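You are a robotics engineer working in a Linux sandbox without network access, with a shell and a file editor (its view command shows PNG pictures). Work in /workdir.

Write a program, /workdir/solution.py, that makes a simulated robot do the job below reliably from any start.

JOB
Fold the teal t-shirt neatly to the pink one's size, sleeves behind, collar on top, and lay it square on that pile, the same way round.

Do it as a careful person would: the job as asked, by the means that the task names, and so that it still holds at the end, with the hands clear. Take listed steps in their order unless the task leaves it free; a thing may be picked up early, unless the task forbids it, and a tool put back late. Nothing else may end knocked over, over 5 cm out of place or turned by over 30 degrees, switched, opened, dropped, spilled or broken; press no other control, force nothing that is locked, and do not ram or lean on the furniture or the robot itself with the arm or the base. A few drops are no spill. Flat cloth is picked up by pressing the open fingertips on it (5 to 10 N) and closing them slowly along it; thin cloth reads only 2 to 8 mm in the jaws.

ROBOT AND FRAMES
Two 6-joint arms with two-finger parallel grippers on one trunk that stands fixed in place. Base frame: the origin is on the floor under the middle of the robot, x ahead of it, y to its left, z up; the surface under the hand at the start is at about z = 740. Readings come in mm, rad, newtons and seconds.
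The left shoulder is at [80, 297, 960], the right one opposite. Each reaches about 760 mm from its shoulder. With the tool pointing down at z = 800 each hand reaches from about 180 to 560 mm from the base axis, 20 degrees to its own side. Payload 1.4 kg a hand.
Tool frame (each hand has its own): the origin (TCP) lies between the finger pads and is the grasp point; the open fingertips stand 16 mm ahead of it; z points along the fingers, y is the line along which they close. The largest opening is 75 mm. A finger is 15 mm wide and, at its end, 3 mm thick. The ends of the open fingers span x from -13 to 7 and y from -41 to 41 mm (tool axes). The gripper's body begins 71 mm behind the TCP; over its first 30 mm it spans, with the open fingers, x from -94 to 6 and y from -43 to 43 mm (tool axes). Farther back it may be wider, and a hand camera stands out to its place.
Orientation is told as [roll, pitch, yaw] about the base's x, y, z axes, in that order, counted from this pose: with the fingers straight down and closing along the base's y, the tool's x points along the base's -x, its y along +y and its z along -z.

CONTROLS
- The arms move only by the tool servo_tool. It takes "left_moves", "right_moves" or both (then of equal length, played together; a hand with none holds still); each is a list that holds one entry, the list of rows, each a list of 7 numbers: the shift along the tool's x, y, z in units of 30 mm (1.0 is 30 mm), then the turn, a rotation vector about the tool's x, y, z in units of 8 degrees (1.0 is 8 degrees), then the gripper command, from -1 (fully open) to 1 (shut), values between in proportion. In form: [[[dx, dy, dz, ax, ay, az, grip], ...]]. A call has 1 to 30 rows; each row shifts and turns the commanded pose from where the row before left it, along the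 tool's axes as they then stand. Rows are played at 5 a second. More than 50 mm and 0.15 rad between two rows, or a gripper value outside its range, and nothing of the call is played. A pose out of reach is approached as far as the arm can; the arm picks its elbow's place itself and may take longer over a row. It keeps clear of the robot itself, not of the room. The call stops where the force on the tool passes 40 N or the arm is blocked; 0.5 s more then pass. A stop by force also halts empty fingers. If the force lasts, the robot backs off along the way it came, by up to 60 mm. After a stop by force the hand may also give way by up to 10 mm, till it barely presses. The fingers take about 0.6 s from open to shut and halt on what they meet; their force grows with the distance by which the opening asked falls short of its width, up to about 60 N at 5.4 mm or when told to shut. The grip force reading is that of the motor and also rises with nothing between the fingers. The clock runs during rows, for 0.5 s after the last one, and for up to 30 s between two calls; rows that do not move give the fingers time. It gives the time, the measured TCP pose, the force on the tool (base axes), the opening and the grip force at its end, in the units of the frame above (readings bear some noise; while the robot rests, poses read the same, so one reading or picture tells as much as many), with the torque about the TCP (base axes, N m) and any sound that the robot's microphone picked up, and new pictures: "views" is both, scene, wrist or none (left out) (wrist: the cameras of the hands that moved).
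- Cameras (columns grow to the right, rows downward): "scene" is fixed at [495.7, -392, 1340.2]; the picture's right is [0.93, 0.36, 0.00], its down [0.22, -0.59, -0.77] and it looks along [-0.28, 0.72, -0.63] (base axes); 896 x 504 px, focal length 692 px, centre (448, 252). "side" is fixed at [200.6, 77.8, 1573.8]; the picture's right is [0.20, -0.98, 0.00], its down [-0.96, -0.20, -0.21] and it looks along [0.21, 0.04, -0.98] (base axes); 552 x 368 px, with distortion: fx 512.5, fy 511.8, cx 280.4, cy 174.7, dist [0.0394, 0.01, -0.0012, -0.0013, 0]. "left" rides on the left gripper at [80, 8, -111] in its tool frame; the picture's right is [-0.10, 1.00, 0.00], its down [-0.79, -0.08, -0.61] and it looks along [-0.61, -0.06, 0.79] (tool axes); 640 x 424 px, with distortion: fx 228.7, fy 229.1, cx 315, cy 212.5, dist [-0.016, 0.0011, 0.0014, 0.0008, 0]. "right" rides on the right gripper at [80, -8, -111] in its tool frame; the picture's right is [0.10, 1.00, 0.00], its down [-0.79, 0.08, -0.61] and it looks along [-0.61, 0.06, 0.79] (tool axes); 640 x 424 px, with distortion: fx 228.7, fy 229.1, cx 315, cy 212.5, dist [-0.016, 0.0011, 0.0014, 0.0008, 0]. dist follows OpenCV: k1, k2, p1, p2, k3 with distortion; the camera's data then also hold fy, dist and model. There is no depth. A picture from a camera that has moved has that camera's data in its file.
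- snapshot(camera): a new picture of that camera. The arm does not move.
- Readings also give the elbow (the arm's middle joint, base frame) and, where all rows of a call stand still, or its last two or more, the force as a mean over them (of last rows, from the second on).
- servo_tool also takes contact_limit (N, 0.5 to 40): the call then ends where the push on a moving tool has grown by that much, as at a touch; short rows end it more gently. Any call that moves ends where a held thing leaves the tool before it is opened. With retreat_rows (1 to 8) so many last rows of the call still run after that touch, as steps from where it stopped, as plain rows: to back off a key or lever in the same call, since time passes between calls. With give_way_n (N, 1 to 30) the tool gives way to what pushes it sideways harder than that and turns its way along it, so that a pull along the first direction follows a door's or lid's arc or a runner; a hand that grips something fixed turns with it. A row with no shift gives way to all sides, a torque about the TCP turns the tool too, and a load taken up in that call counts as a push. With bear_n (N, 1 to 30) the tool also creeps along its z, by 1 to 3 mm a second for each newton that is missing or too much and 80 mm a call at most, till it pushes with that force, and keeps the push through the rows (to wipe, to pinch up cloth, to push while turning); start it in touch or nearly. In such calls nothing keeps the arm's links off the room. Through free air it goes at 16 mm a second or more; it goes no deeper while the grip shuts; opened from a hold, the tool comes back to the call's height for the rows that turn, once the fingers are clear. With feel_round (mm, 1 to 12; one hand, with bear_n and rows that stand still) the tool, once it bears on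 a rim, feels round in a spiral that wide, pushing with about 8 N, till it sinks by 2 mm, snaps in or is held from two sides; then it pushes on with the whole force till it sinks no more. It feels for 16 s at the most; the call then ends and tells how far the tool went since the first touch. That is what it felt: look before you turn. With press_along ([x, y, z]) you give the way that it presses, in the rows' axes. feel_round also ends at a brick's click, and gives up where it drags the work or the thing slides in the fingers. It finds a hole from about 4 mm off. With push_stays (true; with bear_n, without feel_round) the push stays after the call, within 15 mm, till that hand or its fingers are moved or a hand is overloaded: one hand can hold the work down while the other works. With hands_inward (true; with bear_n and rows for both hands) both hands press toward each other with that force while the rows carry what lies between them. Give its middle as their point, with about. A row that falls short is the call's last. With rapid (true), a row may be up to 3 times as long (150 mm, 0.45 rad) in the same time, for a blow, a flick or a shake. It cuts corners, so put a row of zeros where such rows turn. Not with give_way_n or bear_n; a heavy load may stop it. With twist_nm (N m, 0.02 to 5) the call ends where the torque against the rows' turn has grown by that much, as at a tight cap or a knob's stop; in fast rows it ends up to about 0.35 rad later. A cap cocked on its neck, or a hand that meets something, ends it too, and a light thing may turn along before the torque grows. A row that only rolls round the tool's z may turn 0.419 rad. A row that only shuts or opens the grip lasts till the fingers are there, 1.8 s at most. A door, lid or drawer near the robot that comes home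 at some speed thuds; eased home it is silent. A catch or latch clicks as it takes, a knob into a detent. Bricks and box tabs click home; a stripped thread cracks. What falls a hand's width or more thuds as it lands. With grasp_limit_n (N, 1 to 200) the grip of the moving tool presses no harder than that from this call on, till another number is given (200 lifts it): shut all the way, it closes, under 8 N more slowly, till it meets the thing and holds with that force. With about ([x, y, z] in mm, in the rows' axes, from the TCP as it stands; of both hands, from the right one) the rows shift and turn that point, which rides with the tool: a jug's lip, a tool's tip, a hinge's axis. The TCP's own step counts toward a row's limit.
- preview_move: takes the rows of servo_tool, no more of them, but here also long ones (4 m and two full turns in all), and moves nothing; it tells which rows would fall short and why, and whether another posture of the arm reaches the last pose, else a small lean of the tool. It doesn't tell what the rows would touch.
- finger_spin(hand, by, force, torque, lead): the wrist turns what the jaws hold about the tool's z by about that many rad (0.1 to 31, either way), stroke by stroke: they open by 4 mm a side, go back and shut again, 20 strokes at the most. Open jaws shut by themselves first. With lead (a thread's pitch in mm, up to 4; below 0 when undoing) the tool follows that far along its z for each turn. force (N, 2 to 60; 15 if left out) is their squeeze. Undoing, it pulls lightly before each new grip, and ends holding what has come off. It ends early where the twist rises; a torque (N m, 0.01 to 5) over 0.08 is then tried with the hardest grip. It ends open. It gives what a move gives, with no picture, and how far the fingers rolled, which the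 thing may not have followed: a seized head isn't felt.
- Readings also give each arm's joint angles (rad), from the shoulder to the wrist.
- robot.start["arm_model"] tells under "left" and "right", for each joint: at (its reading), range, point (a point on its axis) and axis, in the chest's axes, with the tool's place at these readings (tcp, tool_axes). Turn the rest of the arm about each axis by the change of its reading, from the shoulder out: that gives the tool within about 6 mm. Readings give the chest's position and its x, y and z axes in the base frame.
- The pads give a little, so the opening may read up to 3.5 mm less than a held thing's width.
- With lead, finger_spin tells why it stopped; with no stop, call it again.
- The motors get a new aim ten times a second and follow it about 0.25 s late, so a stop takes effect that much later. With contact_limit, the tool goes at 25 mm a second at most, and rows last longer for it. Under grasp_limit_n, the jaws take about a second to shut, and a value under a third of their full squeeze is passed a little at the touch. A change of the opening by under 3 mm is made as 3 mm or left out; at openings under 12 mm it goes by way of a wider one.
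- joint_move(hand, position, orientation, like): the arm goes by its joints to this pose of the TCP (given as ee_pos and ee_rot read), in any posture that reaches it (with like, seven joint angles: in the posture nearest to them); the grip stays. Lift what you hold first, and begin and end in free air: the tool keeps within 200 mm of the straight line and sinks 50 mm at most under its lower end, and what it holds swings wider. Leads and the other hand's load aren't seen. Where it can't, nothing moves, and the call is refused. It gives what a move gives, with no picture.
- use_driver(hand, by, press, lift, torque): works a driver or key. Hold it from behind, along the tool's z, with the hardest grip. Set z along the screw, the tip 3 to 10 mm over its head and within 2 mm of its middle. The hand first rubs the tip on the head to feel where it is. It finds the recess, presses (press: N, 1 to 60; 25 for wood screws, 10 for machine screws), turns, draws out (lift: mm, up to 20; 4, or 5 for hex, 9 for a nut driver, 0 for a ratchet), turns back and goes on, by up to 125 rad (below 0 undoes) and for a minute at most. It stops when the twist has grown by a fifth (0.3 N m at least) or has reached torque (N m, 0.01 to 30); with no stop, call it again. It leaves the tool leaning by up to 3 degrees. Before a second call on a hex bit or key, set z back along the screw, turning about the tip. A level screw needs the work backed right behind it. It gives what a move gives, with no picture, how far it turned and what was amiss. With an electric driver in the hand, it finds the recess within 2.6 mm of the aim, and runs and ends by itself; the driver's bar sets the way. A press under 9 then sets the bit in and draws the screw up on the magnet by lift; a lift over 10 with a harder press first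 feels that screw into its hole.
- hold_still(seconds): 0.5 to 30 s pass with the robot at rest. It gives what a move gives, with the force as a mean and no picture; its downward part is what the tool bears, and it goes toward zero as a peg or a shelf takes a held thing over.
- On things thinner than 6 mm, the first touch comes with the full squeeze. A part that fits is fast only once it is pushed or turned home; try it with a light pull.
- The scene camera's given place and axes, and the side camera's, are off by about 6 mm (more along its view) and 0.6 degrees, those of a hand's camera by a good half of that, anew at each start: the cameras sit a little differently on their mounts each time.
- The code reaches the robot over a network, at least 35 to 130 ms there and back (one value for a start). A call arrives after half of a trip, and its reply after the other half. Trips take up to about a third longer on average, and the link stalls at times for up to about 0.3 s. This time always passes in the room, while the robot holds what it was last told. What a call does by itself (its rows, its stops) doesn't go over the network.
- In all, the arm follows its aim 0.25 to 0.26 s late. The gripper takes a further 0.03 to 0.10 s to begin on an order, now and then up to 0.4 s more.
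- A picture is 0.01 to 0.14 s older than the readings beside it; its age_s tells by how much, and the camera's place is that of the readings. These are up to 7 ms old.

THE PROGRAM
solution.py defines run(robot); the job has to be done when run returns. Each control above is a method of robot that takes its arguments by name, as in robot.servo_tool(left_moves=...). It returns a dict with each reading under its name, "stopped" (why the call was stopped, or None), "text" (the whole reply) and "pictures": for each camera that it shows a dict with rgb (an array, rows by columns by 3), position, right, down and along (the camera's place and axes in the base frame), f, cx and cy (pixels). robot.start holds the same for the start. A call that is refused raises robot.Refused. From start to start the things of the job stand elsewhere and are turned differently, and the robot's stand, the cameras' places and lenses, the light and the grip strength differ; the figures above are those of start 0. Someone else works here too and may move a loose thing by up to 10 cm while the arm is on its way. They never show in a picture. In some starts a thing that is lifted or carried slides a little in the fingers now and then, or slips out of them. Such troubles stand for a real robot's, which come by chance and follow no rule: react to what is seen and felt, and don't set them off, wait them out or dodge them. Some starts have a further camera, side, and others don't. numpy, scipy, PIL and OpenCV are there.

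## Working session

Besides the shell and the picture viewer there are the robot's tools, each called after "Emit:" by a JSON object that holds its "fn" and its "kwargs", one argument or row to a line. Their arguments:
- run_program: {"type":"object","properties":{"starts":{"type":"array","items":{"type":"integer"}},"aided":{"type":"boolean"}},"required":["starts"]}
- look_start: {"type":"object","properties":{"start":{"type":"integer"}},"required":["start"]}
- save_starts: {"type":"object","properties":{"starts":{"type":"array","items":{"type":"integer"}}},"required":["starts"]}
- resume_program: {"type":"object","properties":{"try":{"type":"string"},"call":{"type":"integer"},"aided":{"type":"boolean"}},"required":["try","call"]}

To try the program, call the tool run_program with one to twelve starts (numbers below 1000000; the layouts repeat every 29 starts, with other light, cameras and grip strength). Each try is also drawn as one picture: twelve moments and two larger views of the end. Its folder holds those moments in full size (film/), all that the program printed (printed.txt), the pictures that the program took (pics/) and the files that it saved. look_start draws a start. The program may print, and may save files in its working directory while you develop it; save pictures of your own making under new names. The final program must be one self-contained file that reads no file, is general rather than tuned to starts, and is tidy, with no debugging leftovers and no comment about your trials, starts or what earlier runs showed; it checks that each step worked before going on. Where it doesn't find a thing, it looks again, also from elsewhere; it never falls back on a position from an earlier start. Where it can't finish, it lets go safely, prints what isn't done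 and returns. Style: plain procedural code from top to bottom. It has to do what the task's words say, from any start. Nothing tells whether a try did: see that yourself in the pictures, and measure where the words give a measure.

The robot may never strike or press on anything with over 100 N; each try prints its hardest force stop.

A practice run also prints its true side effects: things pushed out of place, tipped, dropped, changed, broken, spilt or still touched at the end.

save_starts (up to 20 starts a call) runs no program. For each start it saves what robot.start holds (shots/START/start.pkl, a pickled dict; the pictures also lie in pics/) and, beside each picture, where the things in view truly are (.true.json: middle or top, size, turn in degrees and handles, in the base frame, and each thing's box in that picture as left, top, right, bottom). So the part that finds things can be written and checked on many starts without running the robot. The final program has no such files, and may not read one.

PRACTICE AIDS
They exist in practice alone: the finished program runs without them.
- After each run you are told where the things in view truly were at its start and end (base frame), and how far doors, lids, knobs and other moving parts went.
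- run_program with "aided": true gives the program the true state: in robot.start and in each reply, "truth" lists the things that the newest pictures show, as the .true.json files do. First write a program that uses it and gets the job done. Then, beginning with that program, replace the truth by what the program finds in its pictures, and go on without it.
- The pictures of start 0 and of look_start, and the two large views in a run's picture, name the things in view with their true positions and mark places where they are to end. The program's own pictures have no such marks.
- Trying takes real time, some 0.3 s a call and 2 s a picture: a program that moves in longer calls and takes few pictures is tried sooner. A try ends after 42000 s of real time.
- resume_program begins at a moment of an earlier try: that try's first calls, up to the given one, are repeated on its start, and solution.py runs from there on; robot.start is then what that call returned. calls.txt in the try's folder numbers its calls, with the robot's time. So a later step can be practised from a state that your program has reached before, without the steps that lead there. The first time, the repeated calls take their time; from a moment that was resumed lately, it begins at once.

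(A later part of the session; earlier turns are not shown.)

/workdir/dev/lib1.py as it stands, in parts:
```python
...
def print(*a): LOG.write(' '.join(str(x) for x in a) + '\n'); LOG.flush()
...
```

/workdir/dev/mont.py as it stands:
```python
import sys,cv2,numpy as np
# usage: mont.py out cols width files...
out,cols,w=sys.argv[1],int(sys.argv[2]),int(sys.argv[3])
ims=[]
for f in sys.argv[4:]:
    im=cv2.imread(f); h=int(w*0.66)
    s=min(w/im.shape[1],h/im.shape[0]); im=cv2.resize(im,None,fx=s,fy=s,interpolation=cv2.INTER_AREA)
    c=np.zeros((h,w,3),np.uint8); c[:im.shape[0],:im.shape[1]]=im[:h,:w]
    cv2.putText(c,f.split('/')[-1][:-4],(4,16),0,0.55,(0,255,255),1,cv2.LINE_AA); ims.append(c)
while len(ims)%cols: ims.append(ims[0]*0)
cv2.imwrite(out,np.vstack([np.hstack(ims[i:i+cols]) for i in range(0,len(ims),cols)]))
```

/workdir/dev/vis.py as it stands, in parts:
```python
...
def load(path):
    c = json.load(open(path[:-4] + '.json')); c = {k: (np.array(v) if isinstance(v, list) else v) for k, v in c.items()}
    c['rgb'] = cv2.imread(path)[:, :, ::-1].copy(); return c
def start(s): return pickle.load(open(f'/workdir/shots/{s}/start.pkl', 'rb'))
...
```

View /tmp/m1.png

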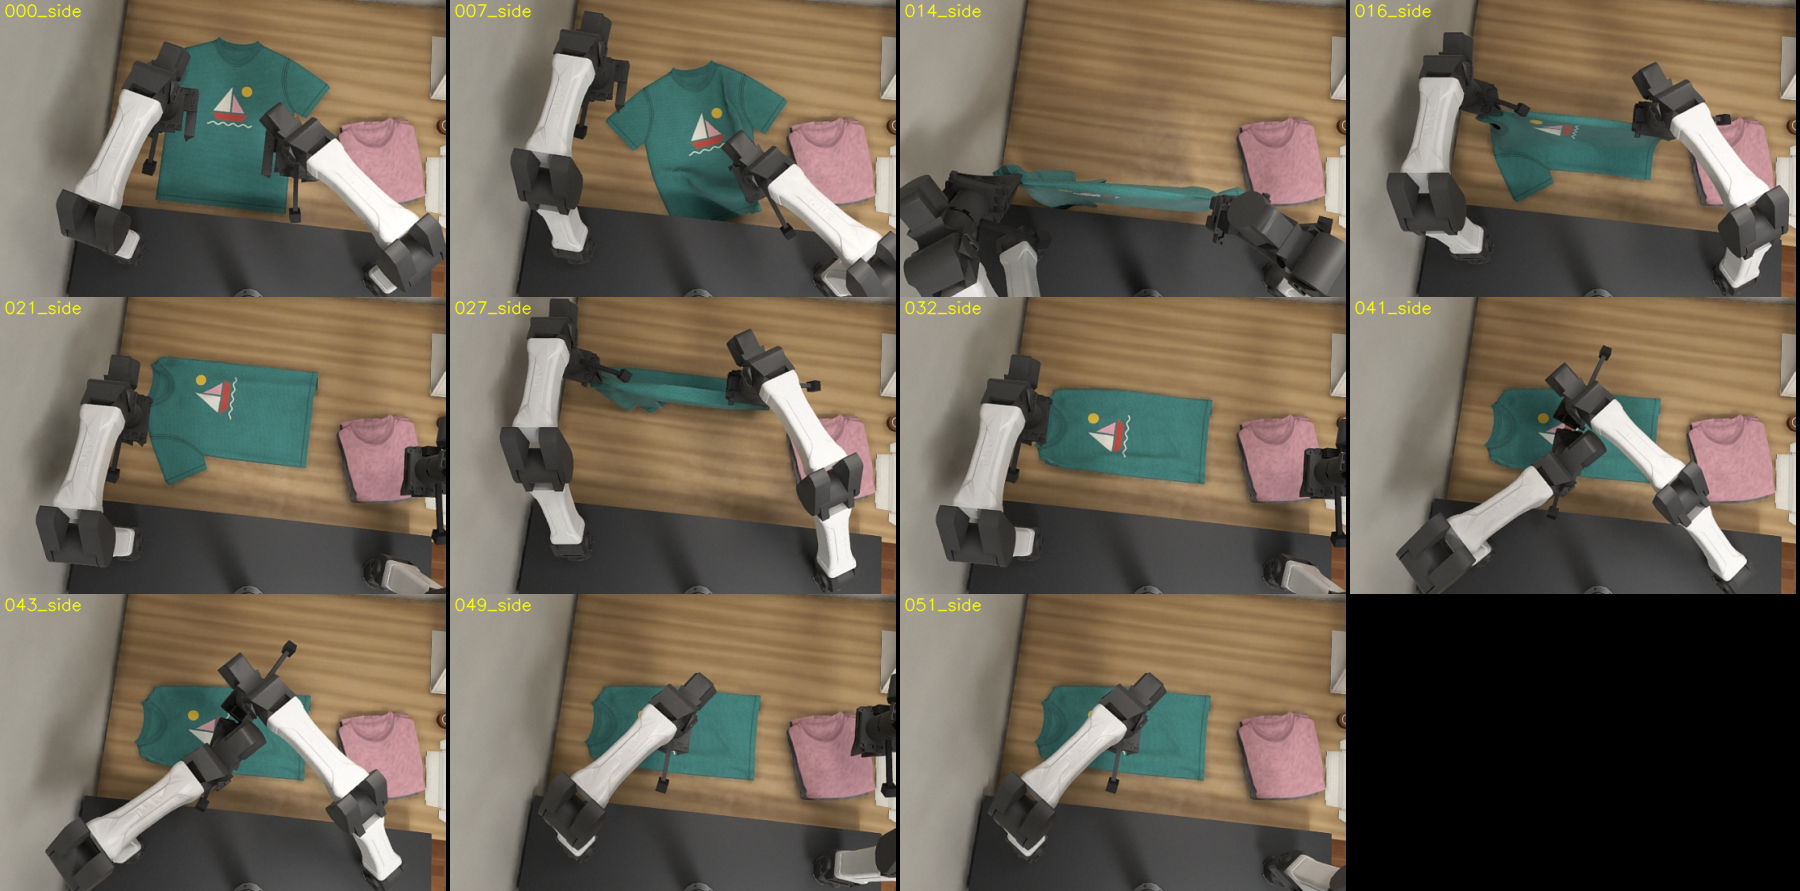

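View /workdir/runs/006_start5/film.png

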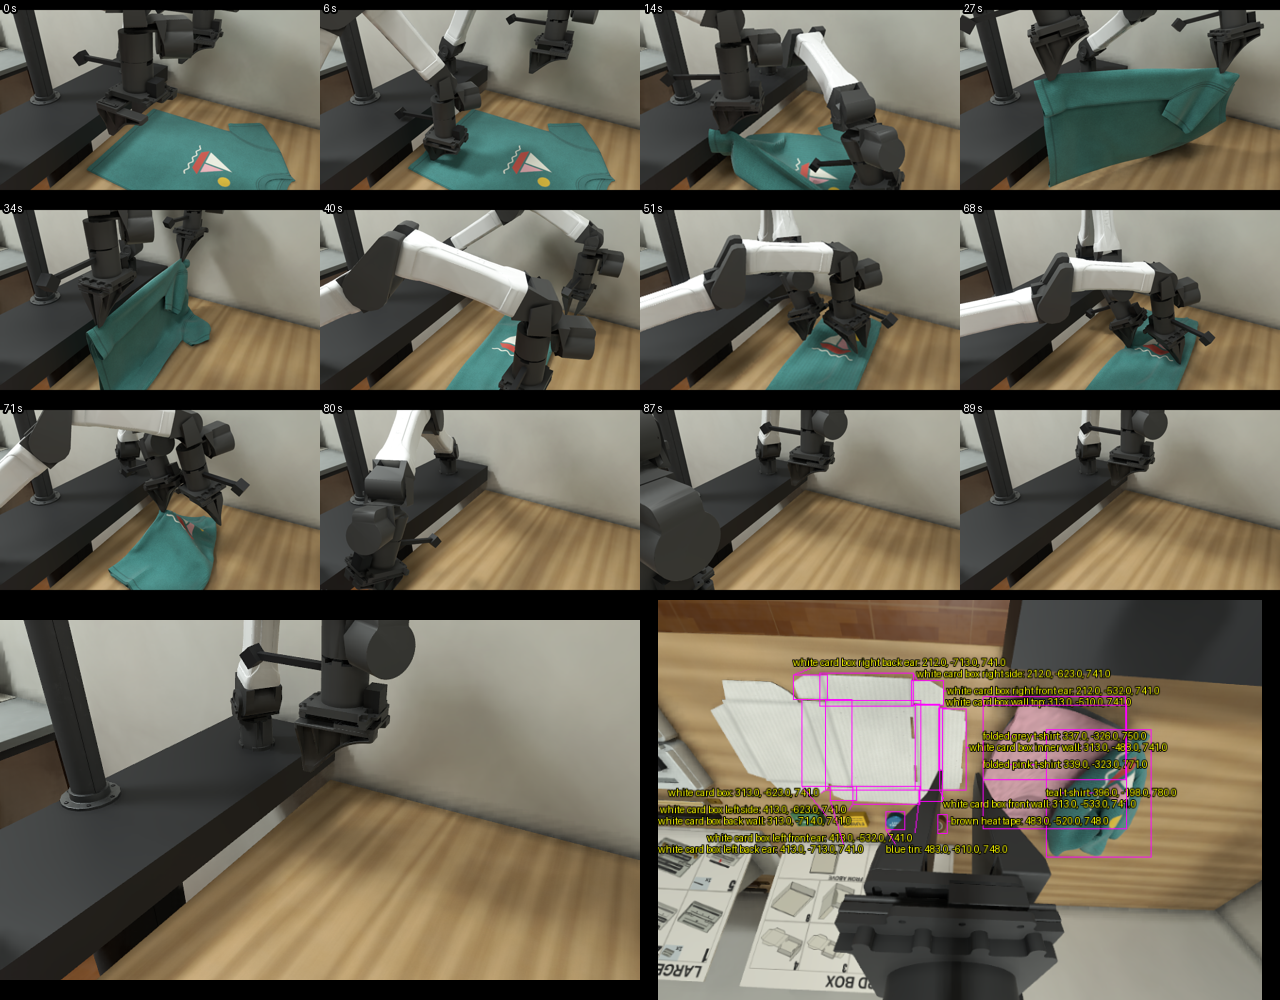

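```bash
cd /workdir/runs; grep -v "err {" 006_start5/log.txt | cut -c1-190 | sed -n 4,52p; echo; grep -E "shut|press|!!|TRUE" 006_start19/log.txt | cut -c1-190 | head -40
```

```text
A1 over    t=3.0 r [223.  -11.8 780.4] [ 0.2 -0.3 10.1] F [ 0.9 -0.5  1.2] w 30.4 gf 0.0 
A1 press   t=5.3 r [222.2 -12.  759.9] [ 0.1 -0.2 10.1] F [-0.5 -1.2  4.4] w 30.4 gf 0.0 
   !! right hand out of reach, approached as far as the arm can: row 8 (row 8: the arm would meet the robot's body; short by 0.0 mm and 0.0 rad)
A1 shut    t=6.3 r [222.5 -10.7 759.9] [ 0.3 -0.1 10.1] F [-1.8 -1.3  3.8] w 24.7 gf 0.1 
   !! right hand out of reach, approached as far as the arm can: row 1 (row 1: the arm would meet the robot's body; short by 0.0 mm and 0.0 rad)
A1 pull    t=8.7 r [ 230.1 -111.8  915.8] [-0.6  0.4 29.7] F [ 1.1  1.4 -0.7] w 2.7 gf 58.0 
   TRUE [[121.0, 32.0, 701.0], [192.0, -122.0, 835.0], [535.0, -199.0, 742.0], [404.0, 297.0, 742.0]] [592.0, 75.0, 742.0] 908.0 0.81 wall 230
shoulder [565.9 -31.4] 7.743119298647075
A2 over    t=11.8 l [555.  -31.5 779.8] [ -0.4 -30.1  -2.3] F [-8.9  7.7  0.7] w 30.0 gf 0.0 
A2 press   t=14.2 l [558.8 -34.5 763.7] [ -1.1 -31.2  -1.9] F [ 1.6 -1.7  3.4] w 30.0 gf 0.4 
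A2 shut    t=22.4 l [575.  -44.5 761.6] [ -3.5 -35.4  -0.2] F [-2.   1.5  7.8] w 2.3 gf 57.8 
A lift     t=26.7 l [ 540.4  189.6 1021.3] [-15.2 -13.   39.6] F [-9.1 -0.8 -4. ] w 2.3 gf 57.9 
A lift     t=26.7 r [ 273.3 -107.1 1055.1] [ -2.4 -13.4  50.9] F [-1.3 -2.  -3.7] w 2.7 gf 57.3 
   !! left hand out of reach, approached as far as the arm can: row 18 (row 18: joint 4 at its end (1 is at the shoulder); short by 7.0 mm and 0.017 rad)
A top      t=30.2 l [ 440.   287.6 1147.3] [-25.   -4.   80.8] F [ 1.5 -0.7  0.6] w 2.3 gf 58.0 
A top      t=30.2 r [ 445.4 -116.9 1142.6] [-28.  -13.3  94.4] F [0.6 2.8 0.4] w 2.7 gf 57.9 
   TRUE [[431.0, -133.0, 857.0], [473.0, -132.0, 1062.0], [474.0, 215.0, 985.0], [417.0, 246.0, 777.0]] [463.0, 333.0, 1041.0] 1144.0 0.13 wall 611
A lay1     t=33.6 l [286.8 286.3 967.3] [-0.3  1.5 81.1] F [ 2.  -3.8 -0.1] w 2.3 gf 57.8 
A lay1     t=33.6 r [ 292.3 -119.9  960.5] [-1.1 -1.3 89.3] F [1.  3.8 0.8] w 2.7 gf 58.1 
   TRUE [[351.0, -132.0, 742.0], [309.0, -141.0, 876.0], [325.0, 216.0, 805.0], [409.0, 233.0, 741.0]] [270.0, 324.0, 858.0] 964.0 0.27 wall 656
A lay2     t=37.4 l [499.7 293.5 772.4] [-0.5  0.4 79.3] F [-4.2 -2.7  0.6] w 2.3 gf 57.6 
A lay2     t=37.4 r [ 496.  -122.2  769.9] [-1.4 -0.6 90.5] F [-2.5  1.9  0.7] w 2.7 gf 58.3 
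   TRUE [[389.0, -135.0, 742.0], [442.0, -142.0, 742.0], [382.0, 212.0, 745.0], [433.0, 231.0, 741.0]] [414.0, 335.0, 742.0] 771.0 0.5 wall 710
A open     t=38.6 l [500.5 304.5 771.3] [-0.1 -1.9 80.1] F [-1.5 -1.   1.6] w 22.0 gf 0.0 
A open     t=38.6 r [ 493.9 -133.9  770.2] [-0.5  1.2 89.9] F [-0.3 -0.3  1. ] w 21.7 gf 0.0 
A off      t=40.2 l [526.3 306.8 811. ] [ 0.2 -1.8 80.3] F [-7.   0.4 -0.2] w 22.0 gf 0.1 
A off      t=40.2 r [ 517.  -137.3  812.7] [ 0.7  1.9 89.9] F [-0.9 -1.  -0.3] w 21.7 gf 0.2 
park       t=43.8 l [303.7 301.3 967.7] [ 0.9 -0.1  0.6] F [1.5 0.3 0.8] w 22.0 gf 0.1 
park       t=43.8 r [ 252.7 -331.3  968.2] [-1.1  0.1  0.5] F [ 3.6 -0.1  0.5] w 21.7 gf 0.0 
   TRUE [[397.0, -126.0, 742.0], [449.0, -117.0, 742.0], [379.0, 216.0, 745.0], [432.0, 233.0, 741.0]] [411.0, 340.0, 742.0] 765.0 0.51 wall 752
pre        t=48.4 l [288.7 198.8 914. ] [ -0.4 -24.7  -0.4] F [0.8 1.  0. ] w 22.0 gf 0.1 
pre        t=48.4 r [ 429.  -131.2  918.8] [ -0.1   0.  129.2] F [-5.4 -3.7 -1.6] w 21.7 gf 0.0 
   margin C over right [0.28, 0.26, 0.24, 0.21, 0.17, 0.12, -1.0, -1.0, -1.0]
C over     t=50.6 l [321.3 103.  791.3] [ -0.2 -30.3  -4.6] F [-1.   0.8  0.6] w 30.0 gf 0.1 
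C over     t=50.6 r [492.4 102.2 818.7] [-10.4   4.1 156.5] F [-0.9 -1.9  1. ] w 29.6 gf 0.1 
   !! right hand out of reach, approached as far as the arm can: row 8 (row 8: the arm can't take that pose from this posture; short by 23.0 mm and 0.122 rad)
C press    t=53.0 l [322.3 101.6 764.1] [ -0.3 -30.5  -4.6] F [-0.9  0.8  1.7] w 30.0 gf 0.0 
C shut     t=56.2 l [332.5  97.1 762.3] [ -0.6 -33.2  -4.3] F [-2.4  0.8  8.2] w 1.9 gf 57.9 
C press    t=58.7 r [493.7 104.3 790.1] [ -9.9   4.  156.6] F [0.3 0.  0.7] w 29.6 gf 0.0 
C shut     t=67.9 r [494.2 105.6 768.1] [ -9.6   3.9 156.9] F [ 0.6 -0.1  1.1] w 0.0 gf 44.6 
   !! right hand out of reach, approached as far as the arm can: row 6 (row 6: the arm can't take that pose from this posture; short by 0.0 mm and 0.0 rad)
   margin C lift right [-0.04, 0.09, 0.1, 0.1, 0.1, 0.1, 0.1, 0.08, 0.1, 0.1, 0.1, 0.1, 0.1, 0.1]
C lift     t=69.7 l [311.7 110.1 862.9] [  1.1 -27.   -5.7] F [-0.2  0.1 -1. ] w 1.9 gf 58.3 
C lift     t=69.7 r [492.1 100.3 887.2] [-15.8   6.6 154.8] F [5.  6.7 0.4] w 0.0 gf 44.8 
   !! left hand out of reach, approached as far as the arm can: row 6 (row 6: the arm would meet the other arm; short by 13.0 mm and 0.0 rad)
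   TRUE [[321.0, -88.0, 742.0], [444.0, -116.0, 742.0], [343.0, 188.0, 751.0], [405.0, 211.0, 741.0]] [359.0, 317.0, 742.0] 856.0 0.47 wall 1117
C over     t=71.0 l [314.2  99.5 884.4] [  0.8 -27.2 -10.1] F [-2.   0.8 -1.6] w 1.9 gf 58.4 
C over     t=71.0 r [486.6  81.4 909.6] [-17.4   6.1 150.4] F [5.3 7.1 1.3] w 0.0 gf 44.5 
   !! left hand out of reach, approached as far as the arm can: row 2 (row 2: the arm would meet the other arm; short by 8.0 mm and 0.017 rad)

A1 press   t=5.3 r [221.5 -11.9 761.7] [-0.1  0.1 10.5] F [-0.8 -0.8  4.1] w 30.3 gf 0.2 
   !! right hand out of reach, approached as far as the arm can: row 8 (row 8: the arm would meet the robot's body; short by 0.0 mm and 0.0 rad)
A1 shut    t=6.3 r [221.7 -11.  761.5] [-0.1  0.2 10.5] F [-0.6 -1.1  5.5] w 23.1 gf 0.1 
   !! right hand out of reach, approached as far as the arm can: row 1 (row 1: the arm would meet the robot's body; short by 0.0 mm and 0.0 rad)
   TRUE [[129.0, 48.0, 693.0], [188.0, -127.0, 854.0], [532.0, -198.0, 742.0], [411.0, 297.0, 742.0]] [596.0, 72.0, 742.0] 912.0 0.82 wall 236
A2 press   t=14.1 l [563.  -33.7 768.8] [ -1.4 -31.   -3. ] F [ 1.5 -1.1  4.2] w 30.3 gf 0.1 
A2 shut    t=18.1 l [569.8 -37.8 767.2] [ -2.2 -32.9  -2.5] F [-0.2  0.1  7.8] w 3.1 gf 51.8 
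   !! left hand out of reach, approached as far as the arm can: row 11 (row 11: joint 4 at its end (1 is at the shoulder); short by 8.0 mm and 0.017 rad)
   TRUE [[199.0, -124.0, 848.0], [247.0, -148.0, 1078.0], [239.0, 209.0, 963.0], [162.0, 258.0, 796.0]] [257.0, 283.0, 1046.0] 1143.0 0.15 wall 593
   TRUE [[295.0, -119.0, 742.0], [402.0, -152.0, 878.0], [399.0, 218.0, 777.0], [197.0, 252.0, 741.0]] [415.0, 279.0, 856.0] 955.0 0.35 wall 633
   TRUE [[311.0, -129.0, 742.0], [540.0, -156.0, 742.0], [429.0, 207.0, 742.0], [239.0, 263.0, 744.0]] [518.0, 330.0, 742.0] 768.0 0.74 wall 679
   TRUE [[316.0, -122.0, 742.0], [543.0, -137.0, 742.0], [429.0, 215.0, 742.0], [240.0, 267.0, 743.0]] [514.0, 342.0, 742.0] 763.0 0.76 wall 783
B press    t=50.6 l [405.5 308.2 758.8] [ 0.1 -0.3 79.2] F [-1.4 -1.4  4.2] w 29.9 gf 0.1 
B press    t=50.6 r [390.5 -85.8 758.4] [ 0.  -0.6 89.4] F [-0.4  0.6  1.2] w 30.3 gf 0.2 
B shut     t=57.6 l [410.2 308.3 757.4] [-1.1  0.  79.4] F [-1.1 -0.2  8. ] w 4.4 gf 6.7 
B shut     t=57.6 r [392.  -85.7 757. ] [-0.4 -0.3 89.6] F [-2.4 -0.5  8.4] w 2.2 gf 51.8 
   TRUE [[446.0, -122.0, 849.0], [535.0, -128.0, 742.0], [424.0, 217.0, 741.0], [435.0, 266.0, 761.0]] [506.0, 350.0, 824.0] 924.0 0.32 wall 1042
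   TRUE [[336.0, -127.0, 742.0], [513.0, -123.0, 742.0], [402.0, 217.0, 741.0], [417.0, 260.0, 741.0]] [379.0, 351.0, 742.0] 771.0 0.64 wall 1109
   TRUE [[336.0, -126.0, 742.0], [513.0, -123.0, 742.0], [402.0, 217.0, 741.0], [417.0, 259.0, 741.0]] [380.0, 350.0, 742.0] 767.0 0.64 wall 1166
   !! left hand out of reach, approached as far as the arm can: row 8 (row 8: the arm would meet the robot's body; short by 20.0 mm and 0.0 rad)
   !! right hand out of reach, approached as far as the arm can: row 8 (row 8: the arm can't take that pose from this posture; short by 16.0 mm and 0.07 rad)
C press    t=77.8 l [291.9 115.3 814.5] [  0.1 -30.5  -4.7] F [ 0.6 -0.3  0.1] w 30.3 gf 0.1 
   !! left hand out of reach, approached as far as the arm can: row 1 (row 1: the arm would meet the robot's body; short by 0.0 mm and 0.0 rad)
C shut     t=78.8 l [291.7 115.  813.7] [  0.1 -30.5  -4.7] F [0.3 0.3 0.8] w 25.3 gf 0.1 
   !! left hand out of reach, approached as far as the arm can: row 1 (row 1: the arm would meet the robot's body; short by 0.0 mm and 0.0 rad)
C press    t=81.3 r [461.5 112.1 784.3] [ -6.1   2.6 159.3] F [ 0.  -0.6  0.7] w 30.3 gf 0.1 
C shut     t=83.2 r [463.8 115.  764.3] [ -6.4   2.8 159.3] F [-1.6 -1.9  0.8] w 0.0 gf 40.0 
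   !! left hand out of reach, approached as far as the arm can: row 8 (row 8: the arm would meet the other arm; short by 15.0 mm and 0.0 rad)
   TRUE [[336.0, -126.0, 742.0], [513.0, -123.0, 742.0], [402.0, 217.0, 741.0], [417.0, 259.0, 741.0]] [380.0, 350.0, 742.0] 767.0 0.64 wall 1241
   !! left hand out of reach, approached as far as the arm can: row 2 (row 2: the arm would meet the other arm; short by 10.0 mm and 0.052 rad)
   TRUE [[336.0, -126.0, 742.0], [513.0, -123.0, 742.0], [402.0, 217.0, 741.0], [417.0, 259.0, 741.0]] [380.0, 350.0, 742.0] 767.0 0.64 wall 1248
   TRUE [[336.0, -126.0, 742.0], [513.0, -123.0, 742.0], [402.0, 217.0, 741.0], [417.0, 259.0, 741.0]] [380.0, 350.0, 742.0] 767.0 0.64 wall 1270
   TRUE [[336.0, -126.0, 742.0], [513.0, -123.0, 742.0], [402.0, 217.0, 741.0], [417.0, 259.0, 741.0]] [380.0, 350.0, 742.0] 767.0 0.64 wall 1277
   TRUE [[336.0, -126.0, 742.0], [513.0, -123.0, 742.0], [402.0, 217.0, 741.0], [417.0, 259.0, 741.0]] [380.0, 350.0, 742.0] 767.0 0.64 wall 1289
   TRUE [[336.0, -126.0, 742.0], [513.0, -123.0, 742.0], [402.0, 217.0, 741.0], [417.0, 259.0, 741.0]] [380.0, 350.0, 742.0] 767.0 0.64 wall 1295
```

```bash
cd /workdir/runs; grep -E "shut|!!|TRUE" 006_start12/log.txt | cut -c1-190 | uniq | head -40; python3 ../dev/mont.py /tmp/m1.png 4 450 006_start5/pics/0{14,16,21}_side.png 006_start19/pics/0{22,33}_side.png 006_start12/pics/*side.png
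```

```text
H shut     t=13.1 l [439.5 260.2 756.8] [  0.7  -9.9 -90. ] F [-1.5 -0.1  8.4] w 0.0 gf 46.0 
H shut     t=13.1 r [441.  -63.9 757.4] [ -1.2 -10.5  90.1] F [-3.  -1.3  8.6] w 4.5 gf 16.1 
   TRUE [[326.0, -6.0, 742.0], [534.0, -108.0, 765.0], [544.0, -63.0, 830.0], [568.0, 218.0, 742.0]] [637.0, -65.0, 744.0] 1002.0 0.4 wall 502
   TRUE [[285.0, -5.0, 742.0], [476.0, -98.0, 750.0], [432.0, -56.0, 774.0], [593.0, 191.0, 742.0]] [551.0, -93.0, 742.0] 791.0 0.44 wall 586
   TRUE [[285.0, -5.0, 742.0], [477.0, -98.0, 748.0], [434.0, -56.0, 773.0], [593.0, 191.0, 742.0]] [553.0, -93.0, 742.0] 791.0 0.44 wall 632
   !! left hand out of reach, approached as far as the arm can: row 8 (row 8: the arm would meet the other arm; short by 5.0 mm and 0.0 rad)
   !! right hand out of reach, approached as far as the arm can: row 1 (row 1: the arm would meet the robot's body; short by 0.0 mm and 0.0 rad)
A shut     t=34.2 r [ 514.7 -157.9  825.7] [ 0.  -4.8 14.8] F [0.2 0.5 0.7] w 25.5 gf 0.1 
   !! right hand out of reach, approached as far as the arm can: row 1 (row 1: the arm would meet the robot's body; short by 0.0 mm and 0.0 rad)
A shut     t=39.5 l [ 335.5 -137.1  777.1] [  0.  -25.  -14.8] F [-0.2 -0.1  0.2] w 0.0 gf 46.6 
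   TRUE [[285.0, -5.0, 742.0], [477.0, -98.0, 748.0], [434.0, -56.0, 773.0], [593.0, 191.0, 742.0]] [553.0, -93.0, 742.0] 791.0 0.44 wall 664
   TRUE [[284.0, -5.0, 742.0], [478.0, -99.0, 748.0], [434.0, -57.0, 772.0], [593.0, 191.0, 742.0]] [554.0, -94.0, 742.0] 791.0 0.44 wall 684
   !! left hand out of reach, approached as far as the arm can: row 4 (row 4: the arm would meet the other arm; short by 5.0 mm and 0.0 rad)
   TRUE [[285.0, -1.0, 742.0], [478.0, -98.0, 748.0], [435.0, -56.0, 773.0], [593.0, 191.0, 742.0]] [554.0, -94.0, 742.0] 790.0 0.44 wall 728
   TRUE [[285.0, -1.0, 742.0], [478.0, -98.0, 748.0], [435.0, -56.0, 773.0], [593.0, 191.0, 742.0]] [554.0, -94.0, 742.0] 790.0 0.44 wall 735
B shut     t=62.9 l [525.7 -83.1 762. ] [ -1.4 -29.5 -14.7] F [ 3.6 -3.3  6.4] w 1.5 gf 59.9 
B shut     t=62.9 r [354.9 -66.5 758. ] [  1.  -28.7  14.3] F [-1.   0.1  6.9] w 0.0 gf 46.4 
   !! right hand out of reach, approached as far as the arm can: row 7 (row 7: the arm would meet the other arm; short by 5.0 mm and 0.0 rad)
   TRUE [[291.0, 7.0, 742.0], [480.0, -97.0, 746.0], [439.0, -55.0, 773.0], [609.0, 160.0, 745.0]] [547.0, -105.0, 744.0] 859.0 0.38 wall 944
   TRUE [[292.0, 10.0, 742.0], [479.0, -98.0, 747.0], [442.0, -50.0, 772.0], [607.0, 166.0, 743.0]] [549.0, 21.0, 778.0] 806.0 0.31 wall 1004
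   TRUE [[292.0, 10.0, 742.0], [480.0, -98.0, 746.0], [441.0, -52.0, 771.0], [607.0, 166.0, 743.0]] [551.0, 21.0, 775.0] 801.0 0.32 wall 1066
   TRUE [[292.0, 10.0, 742.0], [480.0, -98.0, 746.0], [441.0, -52.0, 771.0], [607.0, 166.0, 743.0]] [551.0, 21.0, 775.0] 801.0 0.32 wall 1087
C shut     t=88.9 l [344.2 100.9 758.4] [  0.3 -32.5 -89.8] F [-2.2  3.  10. ] w 0.0 gf 45.5 
C shut     t=88.9 r [358.8 -39.5 753.8] [ -4.1 -36.5  80.3] F [-1.3 -1.4  8.4] w 2.1 gf 59.9 
   TRUE [[216.0, 4.0, 742.0], [355.0, -120.0, 873.0], [355.0, -68.0, 933.0], [544.0, 82.0, 743.0]] [424.0, -12.0, 804.0] 1045.0 0.27 wall 1492
   TRUE [[297.0, -175.0, 748.0], [444.0, -425.0, 874.0], [431.0, -372.0, 941.0], [526.0, -109.0, 741.0]] [495.0, -288.0, 809.0] 1054.0 0.29 wall 1552
   TRUE [[298.0, -175.0, 744.0], [345.0, -442.0, 758.0], [288.0, -403.0, 801.0], [534.0, -142.0, 741.0]] [441.0, -343.0, 804.0] 838.0 0.36 wall 1643
   !! left hand out of reach, approached as far as the arm can: row 1 (row 1: the arm would meet the robot's body; short by 9.0 mm and 0.0 rad)
   !! right hand out of reach, approached as far as the arm can: row 1 (row 1: the arm would meet the robot's body; short by 8.0 mm and 0.0 rad)
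   TRUE [[298.0, -175.0, 744.0], [351.0, -436.0, 750.0], [295.0, -411.0, 792.0], [534.0, -142.0, 741.0]] [444.0, -345.0, 801.0] 834.0 0.36 wall 1674
   TRUE [[298.0, -175.0, 744.0], [351.0, -436.0, 750.0], [293.0, -411.0, 793.0], [534.0, -142.0, 741.0]] [444.0, -345.0, 801.0] 834.0 0.36 wall 1710
   TRUE [[298.0, -175.0, 744.0], [351.0, -436.0, 750.0], [293.0, -411.0, 793.0], [534.0, -142.0, 741.0]] [444.0, -345.0, 801.0] 834.0 0.36 wall 1714
```

View /tmp/m1.png

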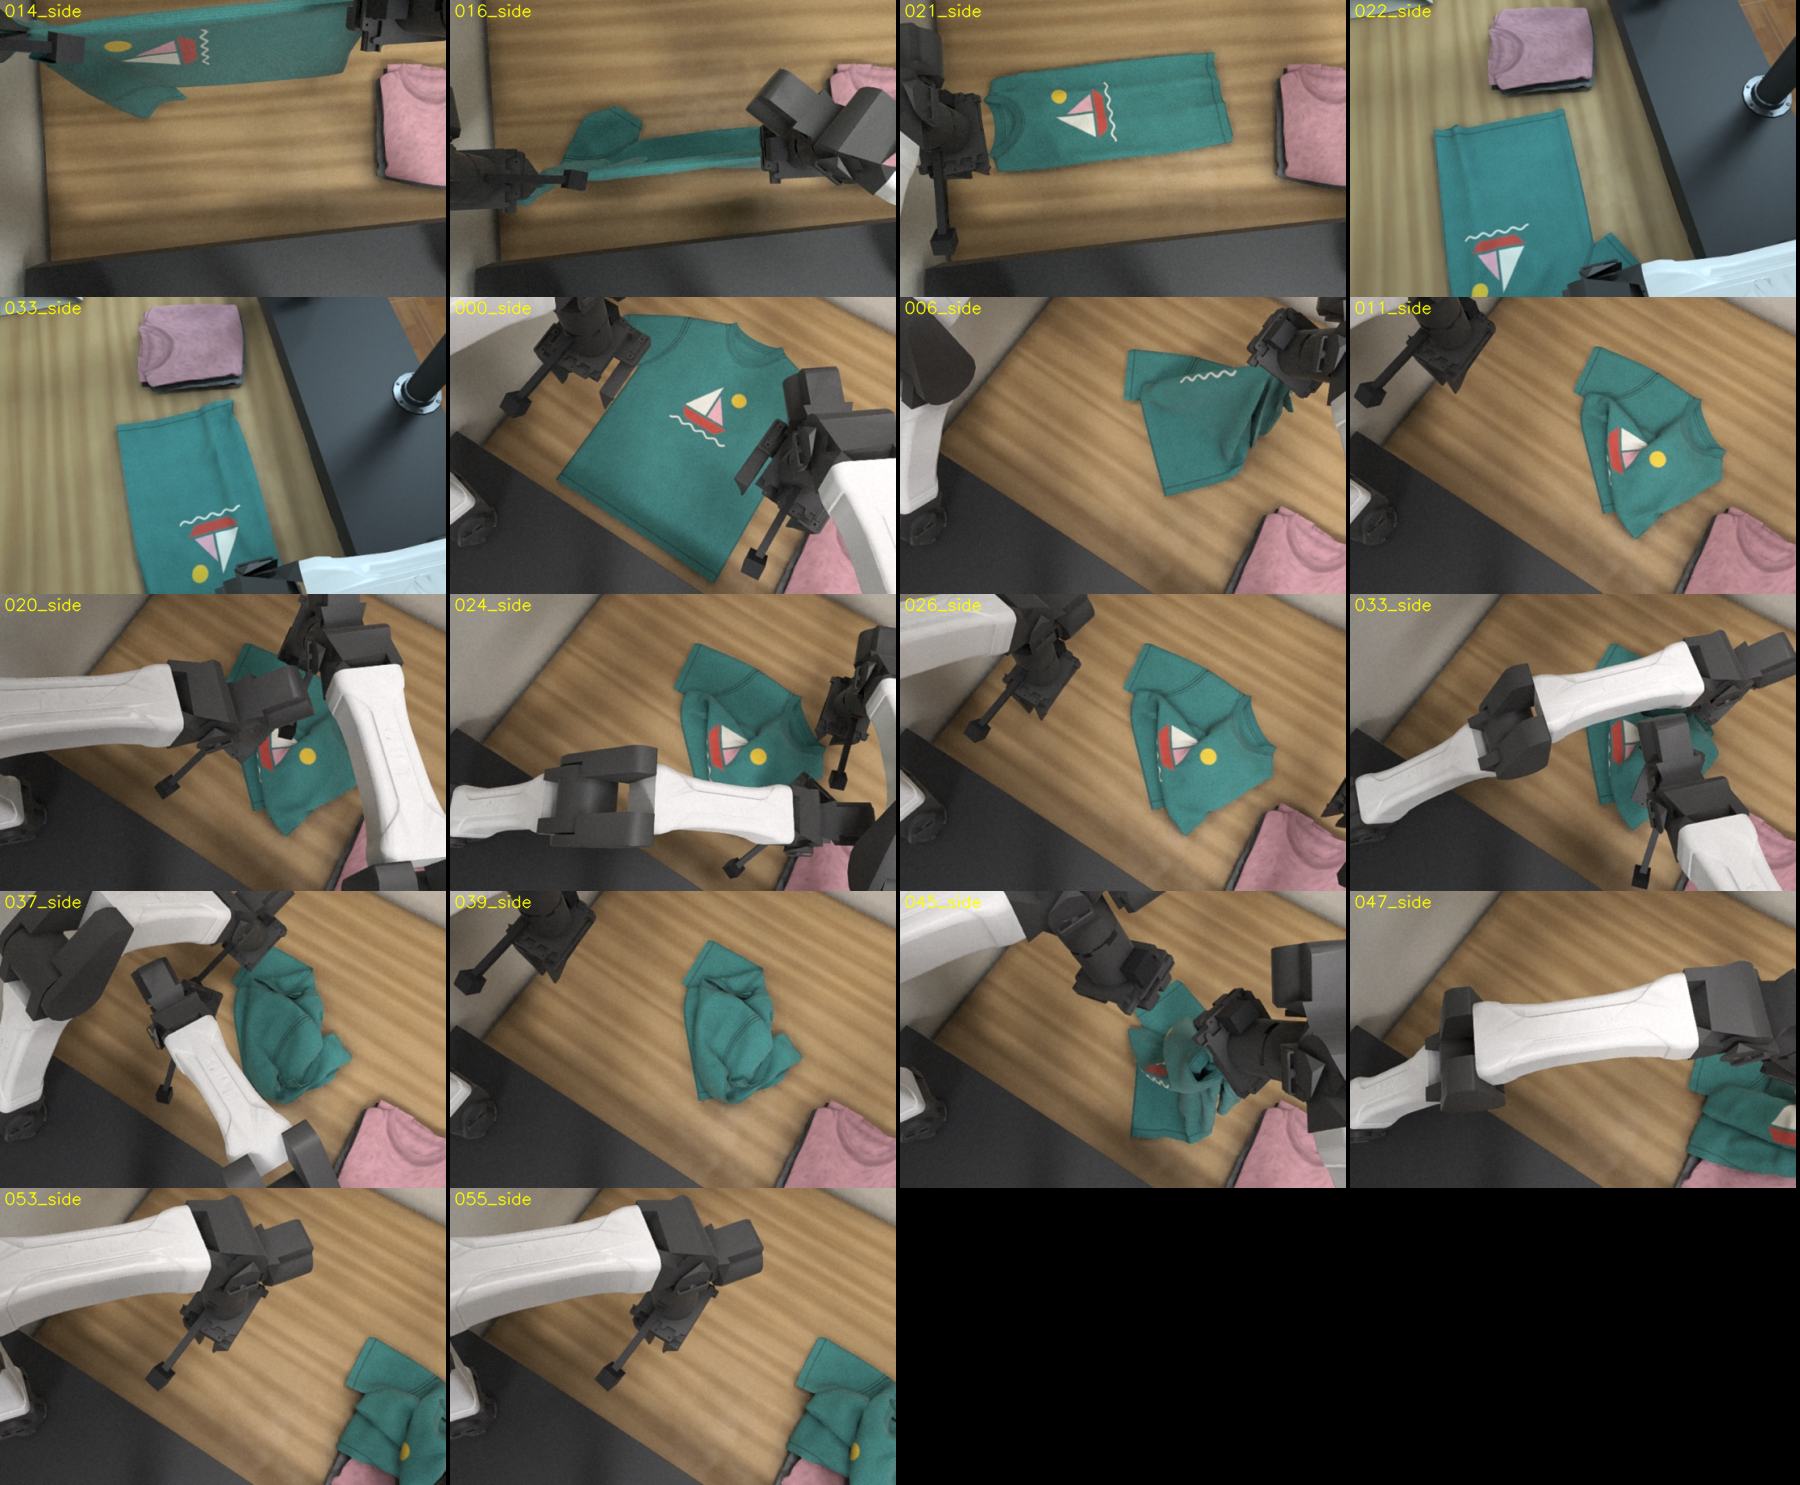

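```bash
cd /workdir; cat > /tmp/a.py <<'E'
import sys; sys.path.insert(0,'/workdir/dev')
from vis import *
for s in range(29):
    T={}
    import glob
    for f in glob.glob(f'/workdir/shots/{s}/pics/*.true.json'):
        for t in json.load(open(f))['things']: T[t['name']]=t
    t=T['teal t-shirt']; oc=np.array(t['own_corners']); o=(oc[0]+oc[1])/2; u=np.array(t['neck'])-o
    pk=T.get('folded pink t-shirt')
    if pk is None: print(s,'no pile'); continue
    c=np.array(pk['centre'][:2]); a=np.radians(pk['yaw']+90); d=np.array([np.cos(a),np.sin(a)]); n=np.array([-d[1],d[0]])
    L=np.array([60,300]); R=np.array([60,-300])
    print(s,'hem',o[:2].round(),'yaw %.0f'%np.degrees(np.arctan2(u[1],u[0])),'pile',c,pk['yaw']+90,'Lfar %.0f Lnear %.0f Rfar %.0f Rnear %.0f'%(np.linalg.norm(c+120*d+85*n-L),np.linalg.norm(c-110*d+85*n-L),np.linalg.norm(c+120*d-85*n-R),np.linalg.norm(c-110*d-85*n-R)), 'near x %.0f'%((c-110*d+85*n)[0]), 'left edge y %.0f %.0f'%((c-122*d+107*n)[1],(c+122*d+107*n)[1]))
E
python3 /tmp/a.py; python3 -c "
import pickle
s=pickle.load(open('/workdir/shots/0/start.pkl','rb'))
print(s['arm_model']['left'])"
```

```text
0 hem [230. 116.] yaw 1 pile [ 334. -323.] 0.0 Lfar 667 Lnear 562 Rfar 409 Rnear 196 near x 224 left edge y -216 -216
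1 hem [172. 122.] yaw 1 pile [ 324. -346.] 0.0 Lfar 680 Lnear 582 Rfar 406 Rnear 202 near x 214 left edge y -239 -239
2 hem [216. 155.] yaw -4 pile [ 348. -340.] 4.0 Lfar 679 Lnear 589 Rfar 430 Rnear 227 near x 232 left edge y -242 -225
3 hem [192. 172.] yaw 3 pile [ 388. -301.] -10.0 Lfar 709 Lnear 551 Rfar 444 Rnear 215 near x 294 left edge y -174 -217
4 hem [182. 134.] yaw 1 pile [ 391. -301.] -7.0 Lfar 703 Lnear 554 Rfar 451 Rnear 223 near x 292 left edge y -180 -210
5 hem [187.  95.] yaw 0 pile [ 339. -323.] -10.0 Lfar 695 Lnear 552 Rfar 403 Rnear 179 near x 245 left edge y -196 -239
6 hem [192. 156.] yaw -4 pile [ 360. -296.] -10.0 Lfar 687 Lnear 535 Rfar 416 Rnear 187 near x 266 left edge y -169 -212
7 hem [175. 122.] yaw 2 pile [ 391. -349.] 1.0 Lfar 720 Lnear 607 Rfar 471 Rnear 261 near x 280 left edge y -244 -240
8 hem [246. 204.] yaw -0 pile [ 404. -269.] -2.0 Lfar 676 Lnear 536 Rfar 465 Rnear 236 near x 297 left edge y -158 -166
9 hem [226. 114.] yaw 4 pile [ 391. -296.] -12.0 Lfar 712 Lnear 546 Rfar 443 Rnear 213 near x 301 left edge y -166 -217
10 hem [180. 138.] yaw -2 pile [ 405. -330.] 8.0 Lfar 696 Lnear 604 Rfar 486 Rnear 280 near x 284 left edge y -241 -207
11 hem [202. 155.] yaw -0 pile [ 379. -293.] 2.0 Lfar 666 Lnear 552 Rfar 448 Rnear 227 near x 266 left edge y -190 -182
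12 hem [187.  95.] yaw 0 pile [ 310. -289.] 0.0 Lfar 625 Lnear 523 Rfar 377 Rnear 158 near x 200 left edge y -182 -182
13 hem [214. 180.] yaw 1 pile [ 500. -288.] 6.0 Lfar 738 Lnear 607 Rfar 571 Rnear 350 near x 382 left edge y -194 -169
14 hem [212. 158.] yaw -2 pile [ 374. -306.] 9.0 Lfar 655 Lnear 572 Rfar 451 Rnear 243 near x 252 left edge y -219 -181
15 hem [174. 184.] yaw 0 pile [ 359. -287.] -7.0 Lfar 672 Lnear 529 Rfar 417 Rnear 189 near x 260 left edge y -166 -196
16 hem [220. 116.] yaw 0 pile [ 312. -311.] 0.0 Lfar 644 Lnear 545 Rfar 384 Rnear 171 near x 202 left edge y -204 -204
17 hem [214. 138.] yaw -1 pile [ 433. -314.] -11.0 Lfar 751 Lnear 582 Rfar 490 Rnear 260 near x 341 left edge y -186 -232
18 hem [230. 206.] yaw -5 pile [ 388. -283.] 5.0 Lfar 657 Lnear 550 Rfar 459 Rnear 239 near x 271 left edge y -187 -166
19 hem [187.  95.] yaw 0 pile [ 335. -276.] -10.0 Lfar 656 Lnear 507 Rfar 387 Rnear 157 near x 241 left edge y -149 -192
20 hem [228. 148.] yaw -2 pile [ 441. -340.] 4.0 Lfar 737 Lnear 622 Rfar 520 Rnear 307 near x 325 left edge y -242 -225
21 hem [187.  95.] yaw 0 pile [ 396. -340.] 12.0 Lfar 688 Lnear 617 Rfar 481 Rnear 286 near x 271 left edge y -261 -210
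22 hem [224. 160.] yaw -5 pile [ 335. -330.] 9.0 Lfar 650 Lnear 584 Rfar 418 Rnear 222 near x 213 left edge y -243 -205
23 hem [214. 118.] yaw 0 pile [ 420. -300.] 3.0 Lfar 696 Lnear 576 Rfar 491 Rnear 270 near x 306 left edge y -200 -187
24 hem [176. 120.] yaw 0 pile [ 334. -294.] -5.0 Lfar 656 Lnear 528 Rfar 396 Rnear 172 near x 232 left edge y -177 -198
25 hem [264. 149.] yaw -4 pile [ 442. -330.] -7.0 Lfar 759 Lnear 603 Rfar 507 Rnear 281 near x 343 left edge y -209 -239
26 hem [187.  95.] yaw 0 pile [ 360. -336.] 14.0 Lfar 657 Lnear 605 Rfar 446 Rnear 258 near x 233 left edge y -262 -203
27 hem [285. 167.] yaw 0 pile [ 463. -305.] 1.0 Lfar 735 Lnear 598 Rfar 532 Rnear 309 near x 352 left edge y -200 -196
28 hem [232. 181.] yaw -0 pile [ 460. -272.] -1.0 Lfar 715 Lnear 566 Rfar 522 Rnear 294 near x 352 left edge y -163 -167
{'at': [0.17349, 0.26337, 0.0, 1.6359, 1.24163, 1.56626, 0.17331], 'range': [[-2.58309, 3.01942], [-1.53589, 2.05949], [0.0, 0.0], [0.03491, 3.05433], [-1.53589, 1.53589], [0.03491, 3.10669], [-2.05949, 2.05949]], 'point': [[60.0, 300.0, -40.9], [79.7, 296.5, 0.0], [79.7, 296.5, 0.0], [147.4, 284.7, 254.9], [394.9, 241.3, 232.6], [433.8, 234.5, 158.6], [394.9, 241.1, 123.3]], 'axis': [[0.0, 0.0, -1.0], [0.1726, 0.985, 0.0], [0.0, 0.0, 0.0], [0.1726, 0.985, 0.0], [0.1726, 0.985, 0.0], [0.985, -0.1726, 0.0005], [0.0003, 0.0046, 1.0]], 'slides': [False, False, False, False, False, False, False], 'tcp': [350.9, 240.6, -7.7], 'tool_axes': [[-1.0, 0.0001, 0.0003], [0.0001, 1.0, -0.0046], [-0.0003, -0.0046, -1.0]]}
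```

```bash
cd /workdir/runs; ls 006_start26/pics/*.png | xargs -n1 basename | tr '\n' ' '; python3 ../dev/mont.py /tmp/m1.png 3 600 006_start26/pics/0{13,15,17,19,20,26,28,30,31}_scene.png 006_start26/pics/0{13,15,17}_left.png
```

```text
000_left.png 000_right.png 000_scene.png 000_side.png 005_right.png 005_scene.png 006_right.png 006_scene.png 007_side.png 011_left.png 011_scene.png 012_left.png 012_right.png 012_scene.png 013_left.png 013_right.png 013_scene.png 014_side.png 015_left.png 015_right.png 015_scene.png 016_side.png 017_left.png 017_right.png 017_scene.png 019_left.png 019_right.png 019_scene.png 020_left.png 020_right.png 020_scene.png 021_side.png 025_left.png 025_right.png 025_scene.png 026_left.png 026_right.png 026_scene.png 027_side.png 028_left.png 028_right.png 028_scene.png 030_left.png 030_right.png 030_scene.png 031_left.png 031_right.png 031_scene.png 032_side.png 037_left.png 037_scene.png 039_right.png 039_scene.png 040_left.png 040_right.png 040_scene.png 041_side.png 042_left.png 042_right.png 042_scene.png 043_side.png 044_left.png 044_right.png 044_scene.png 045_left.png 045_right.png 045_scene.png 047_left.png 047_right.png 047_scene.png 048_left.png 048_right.png 048_scene.png 049_side.png 050_right.png 050_scene.png 051_side.png 
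```

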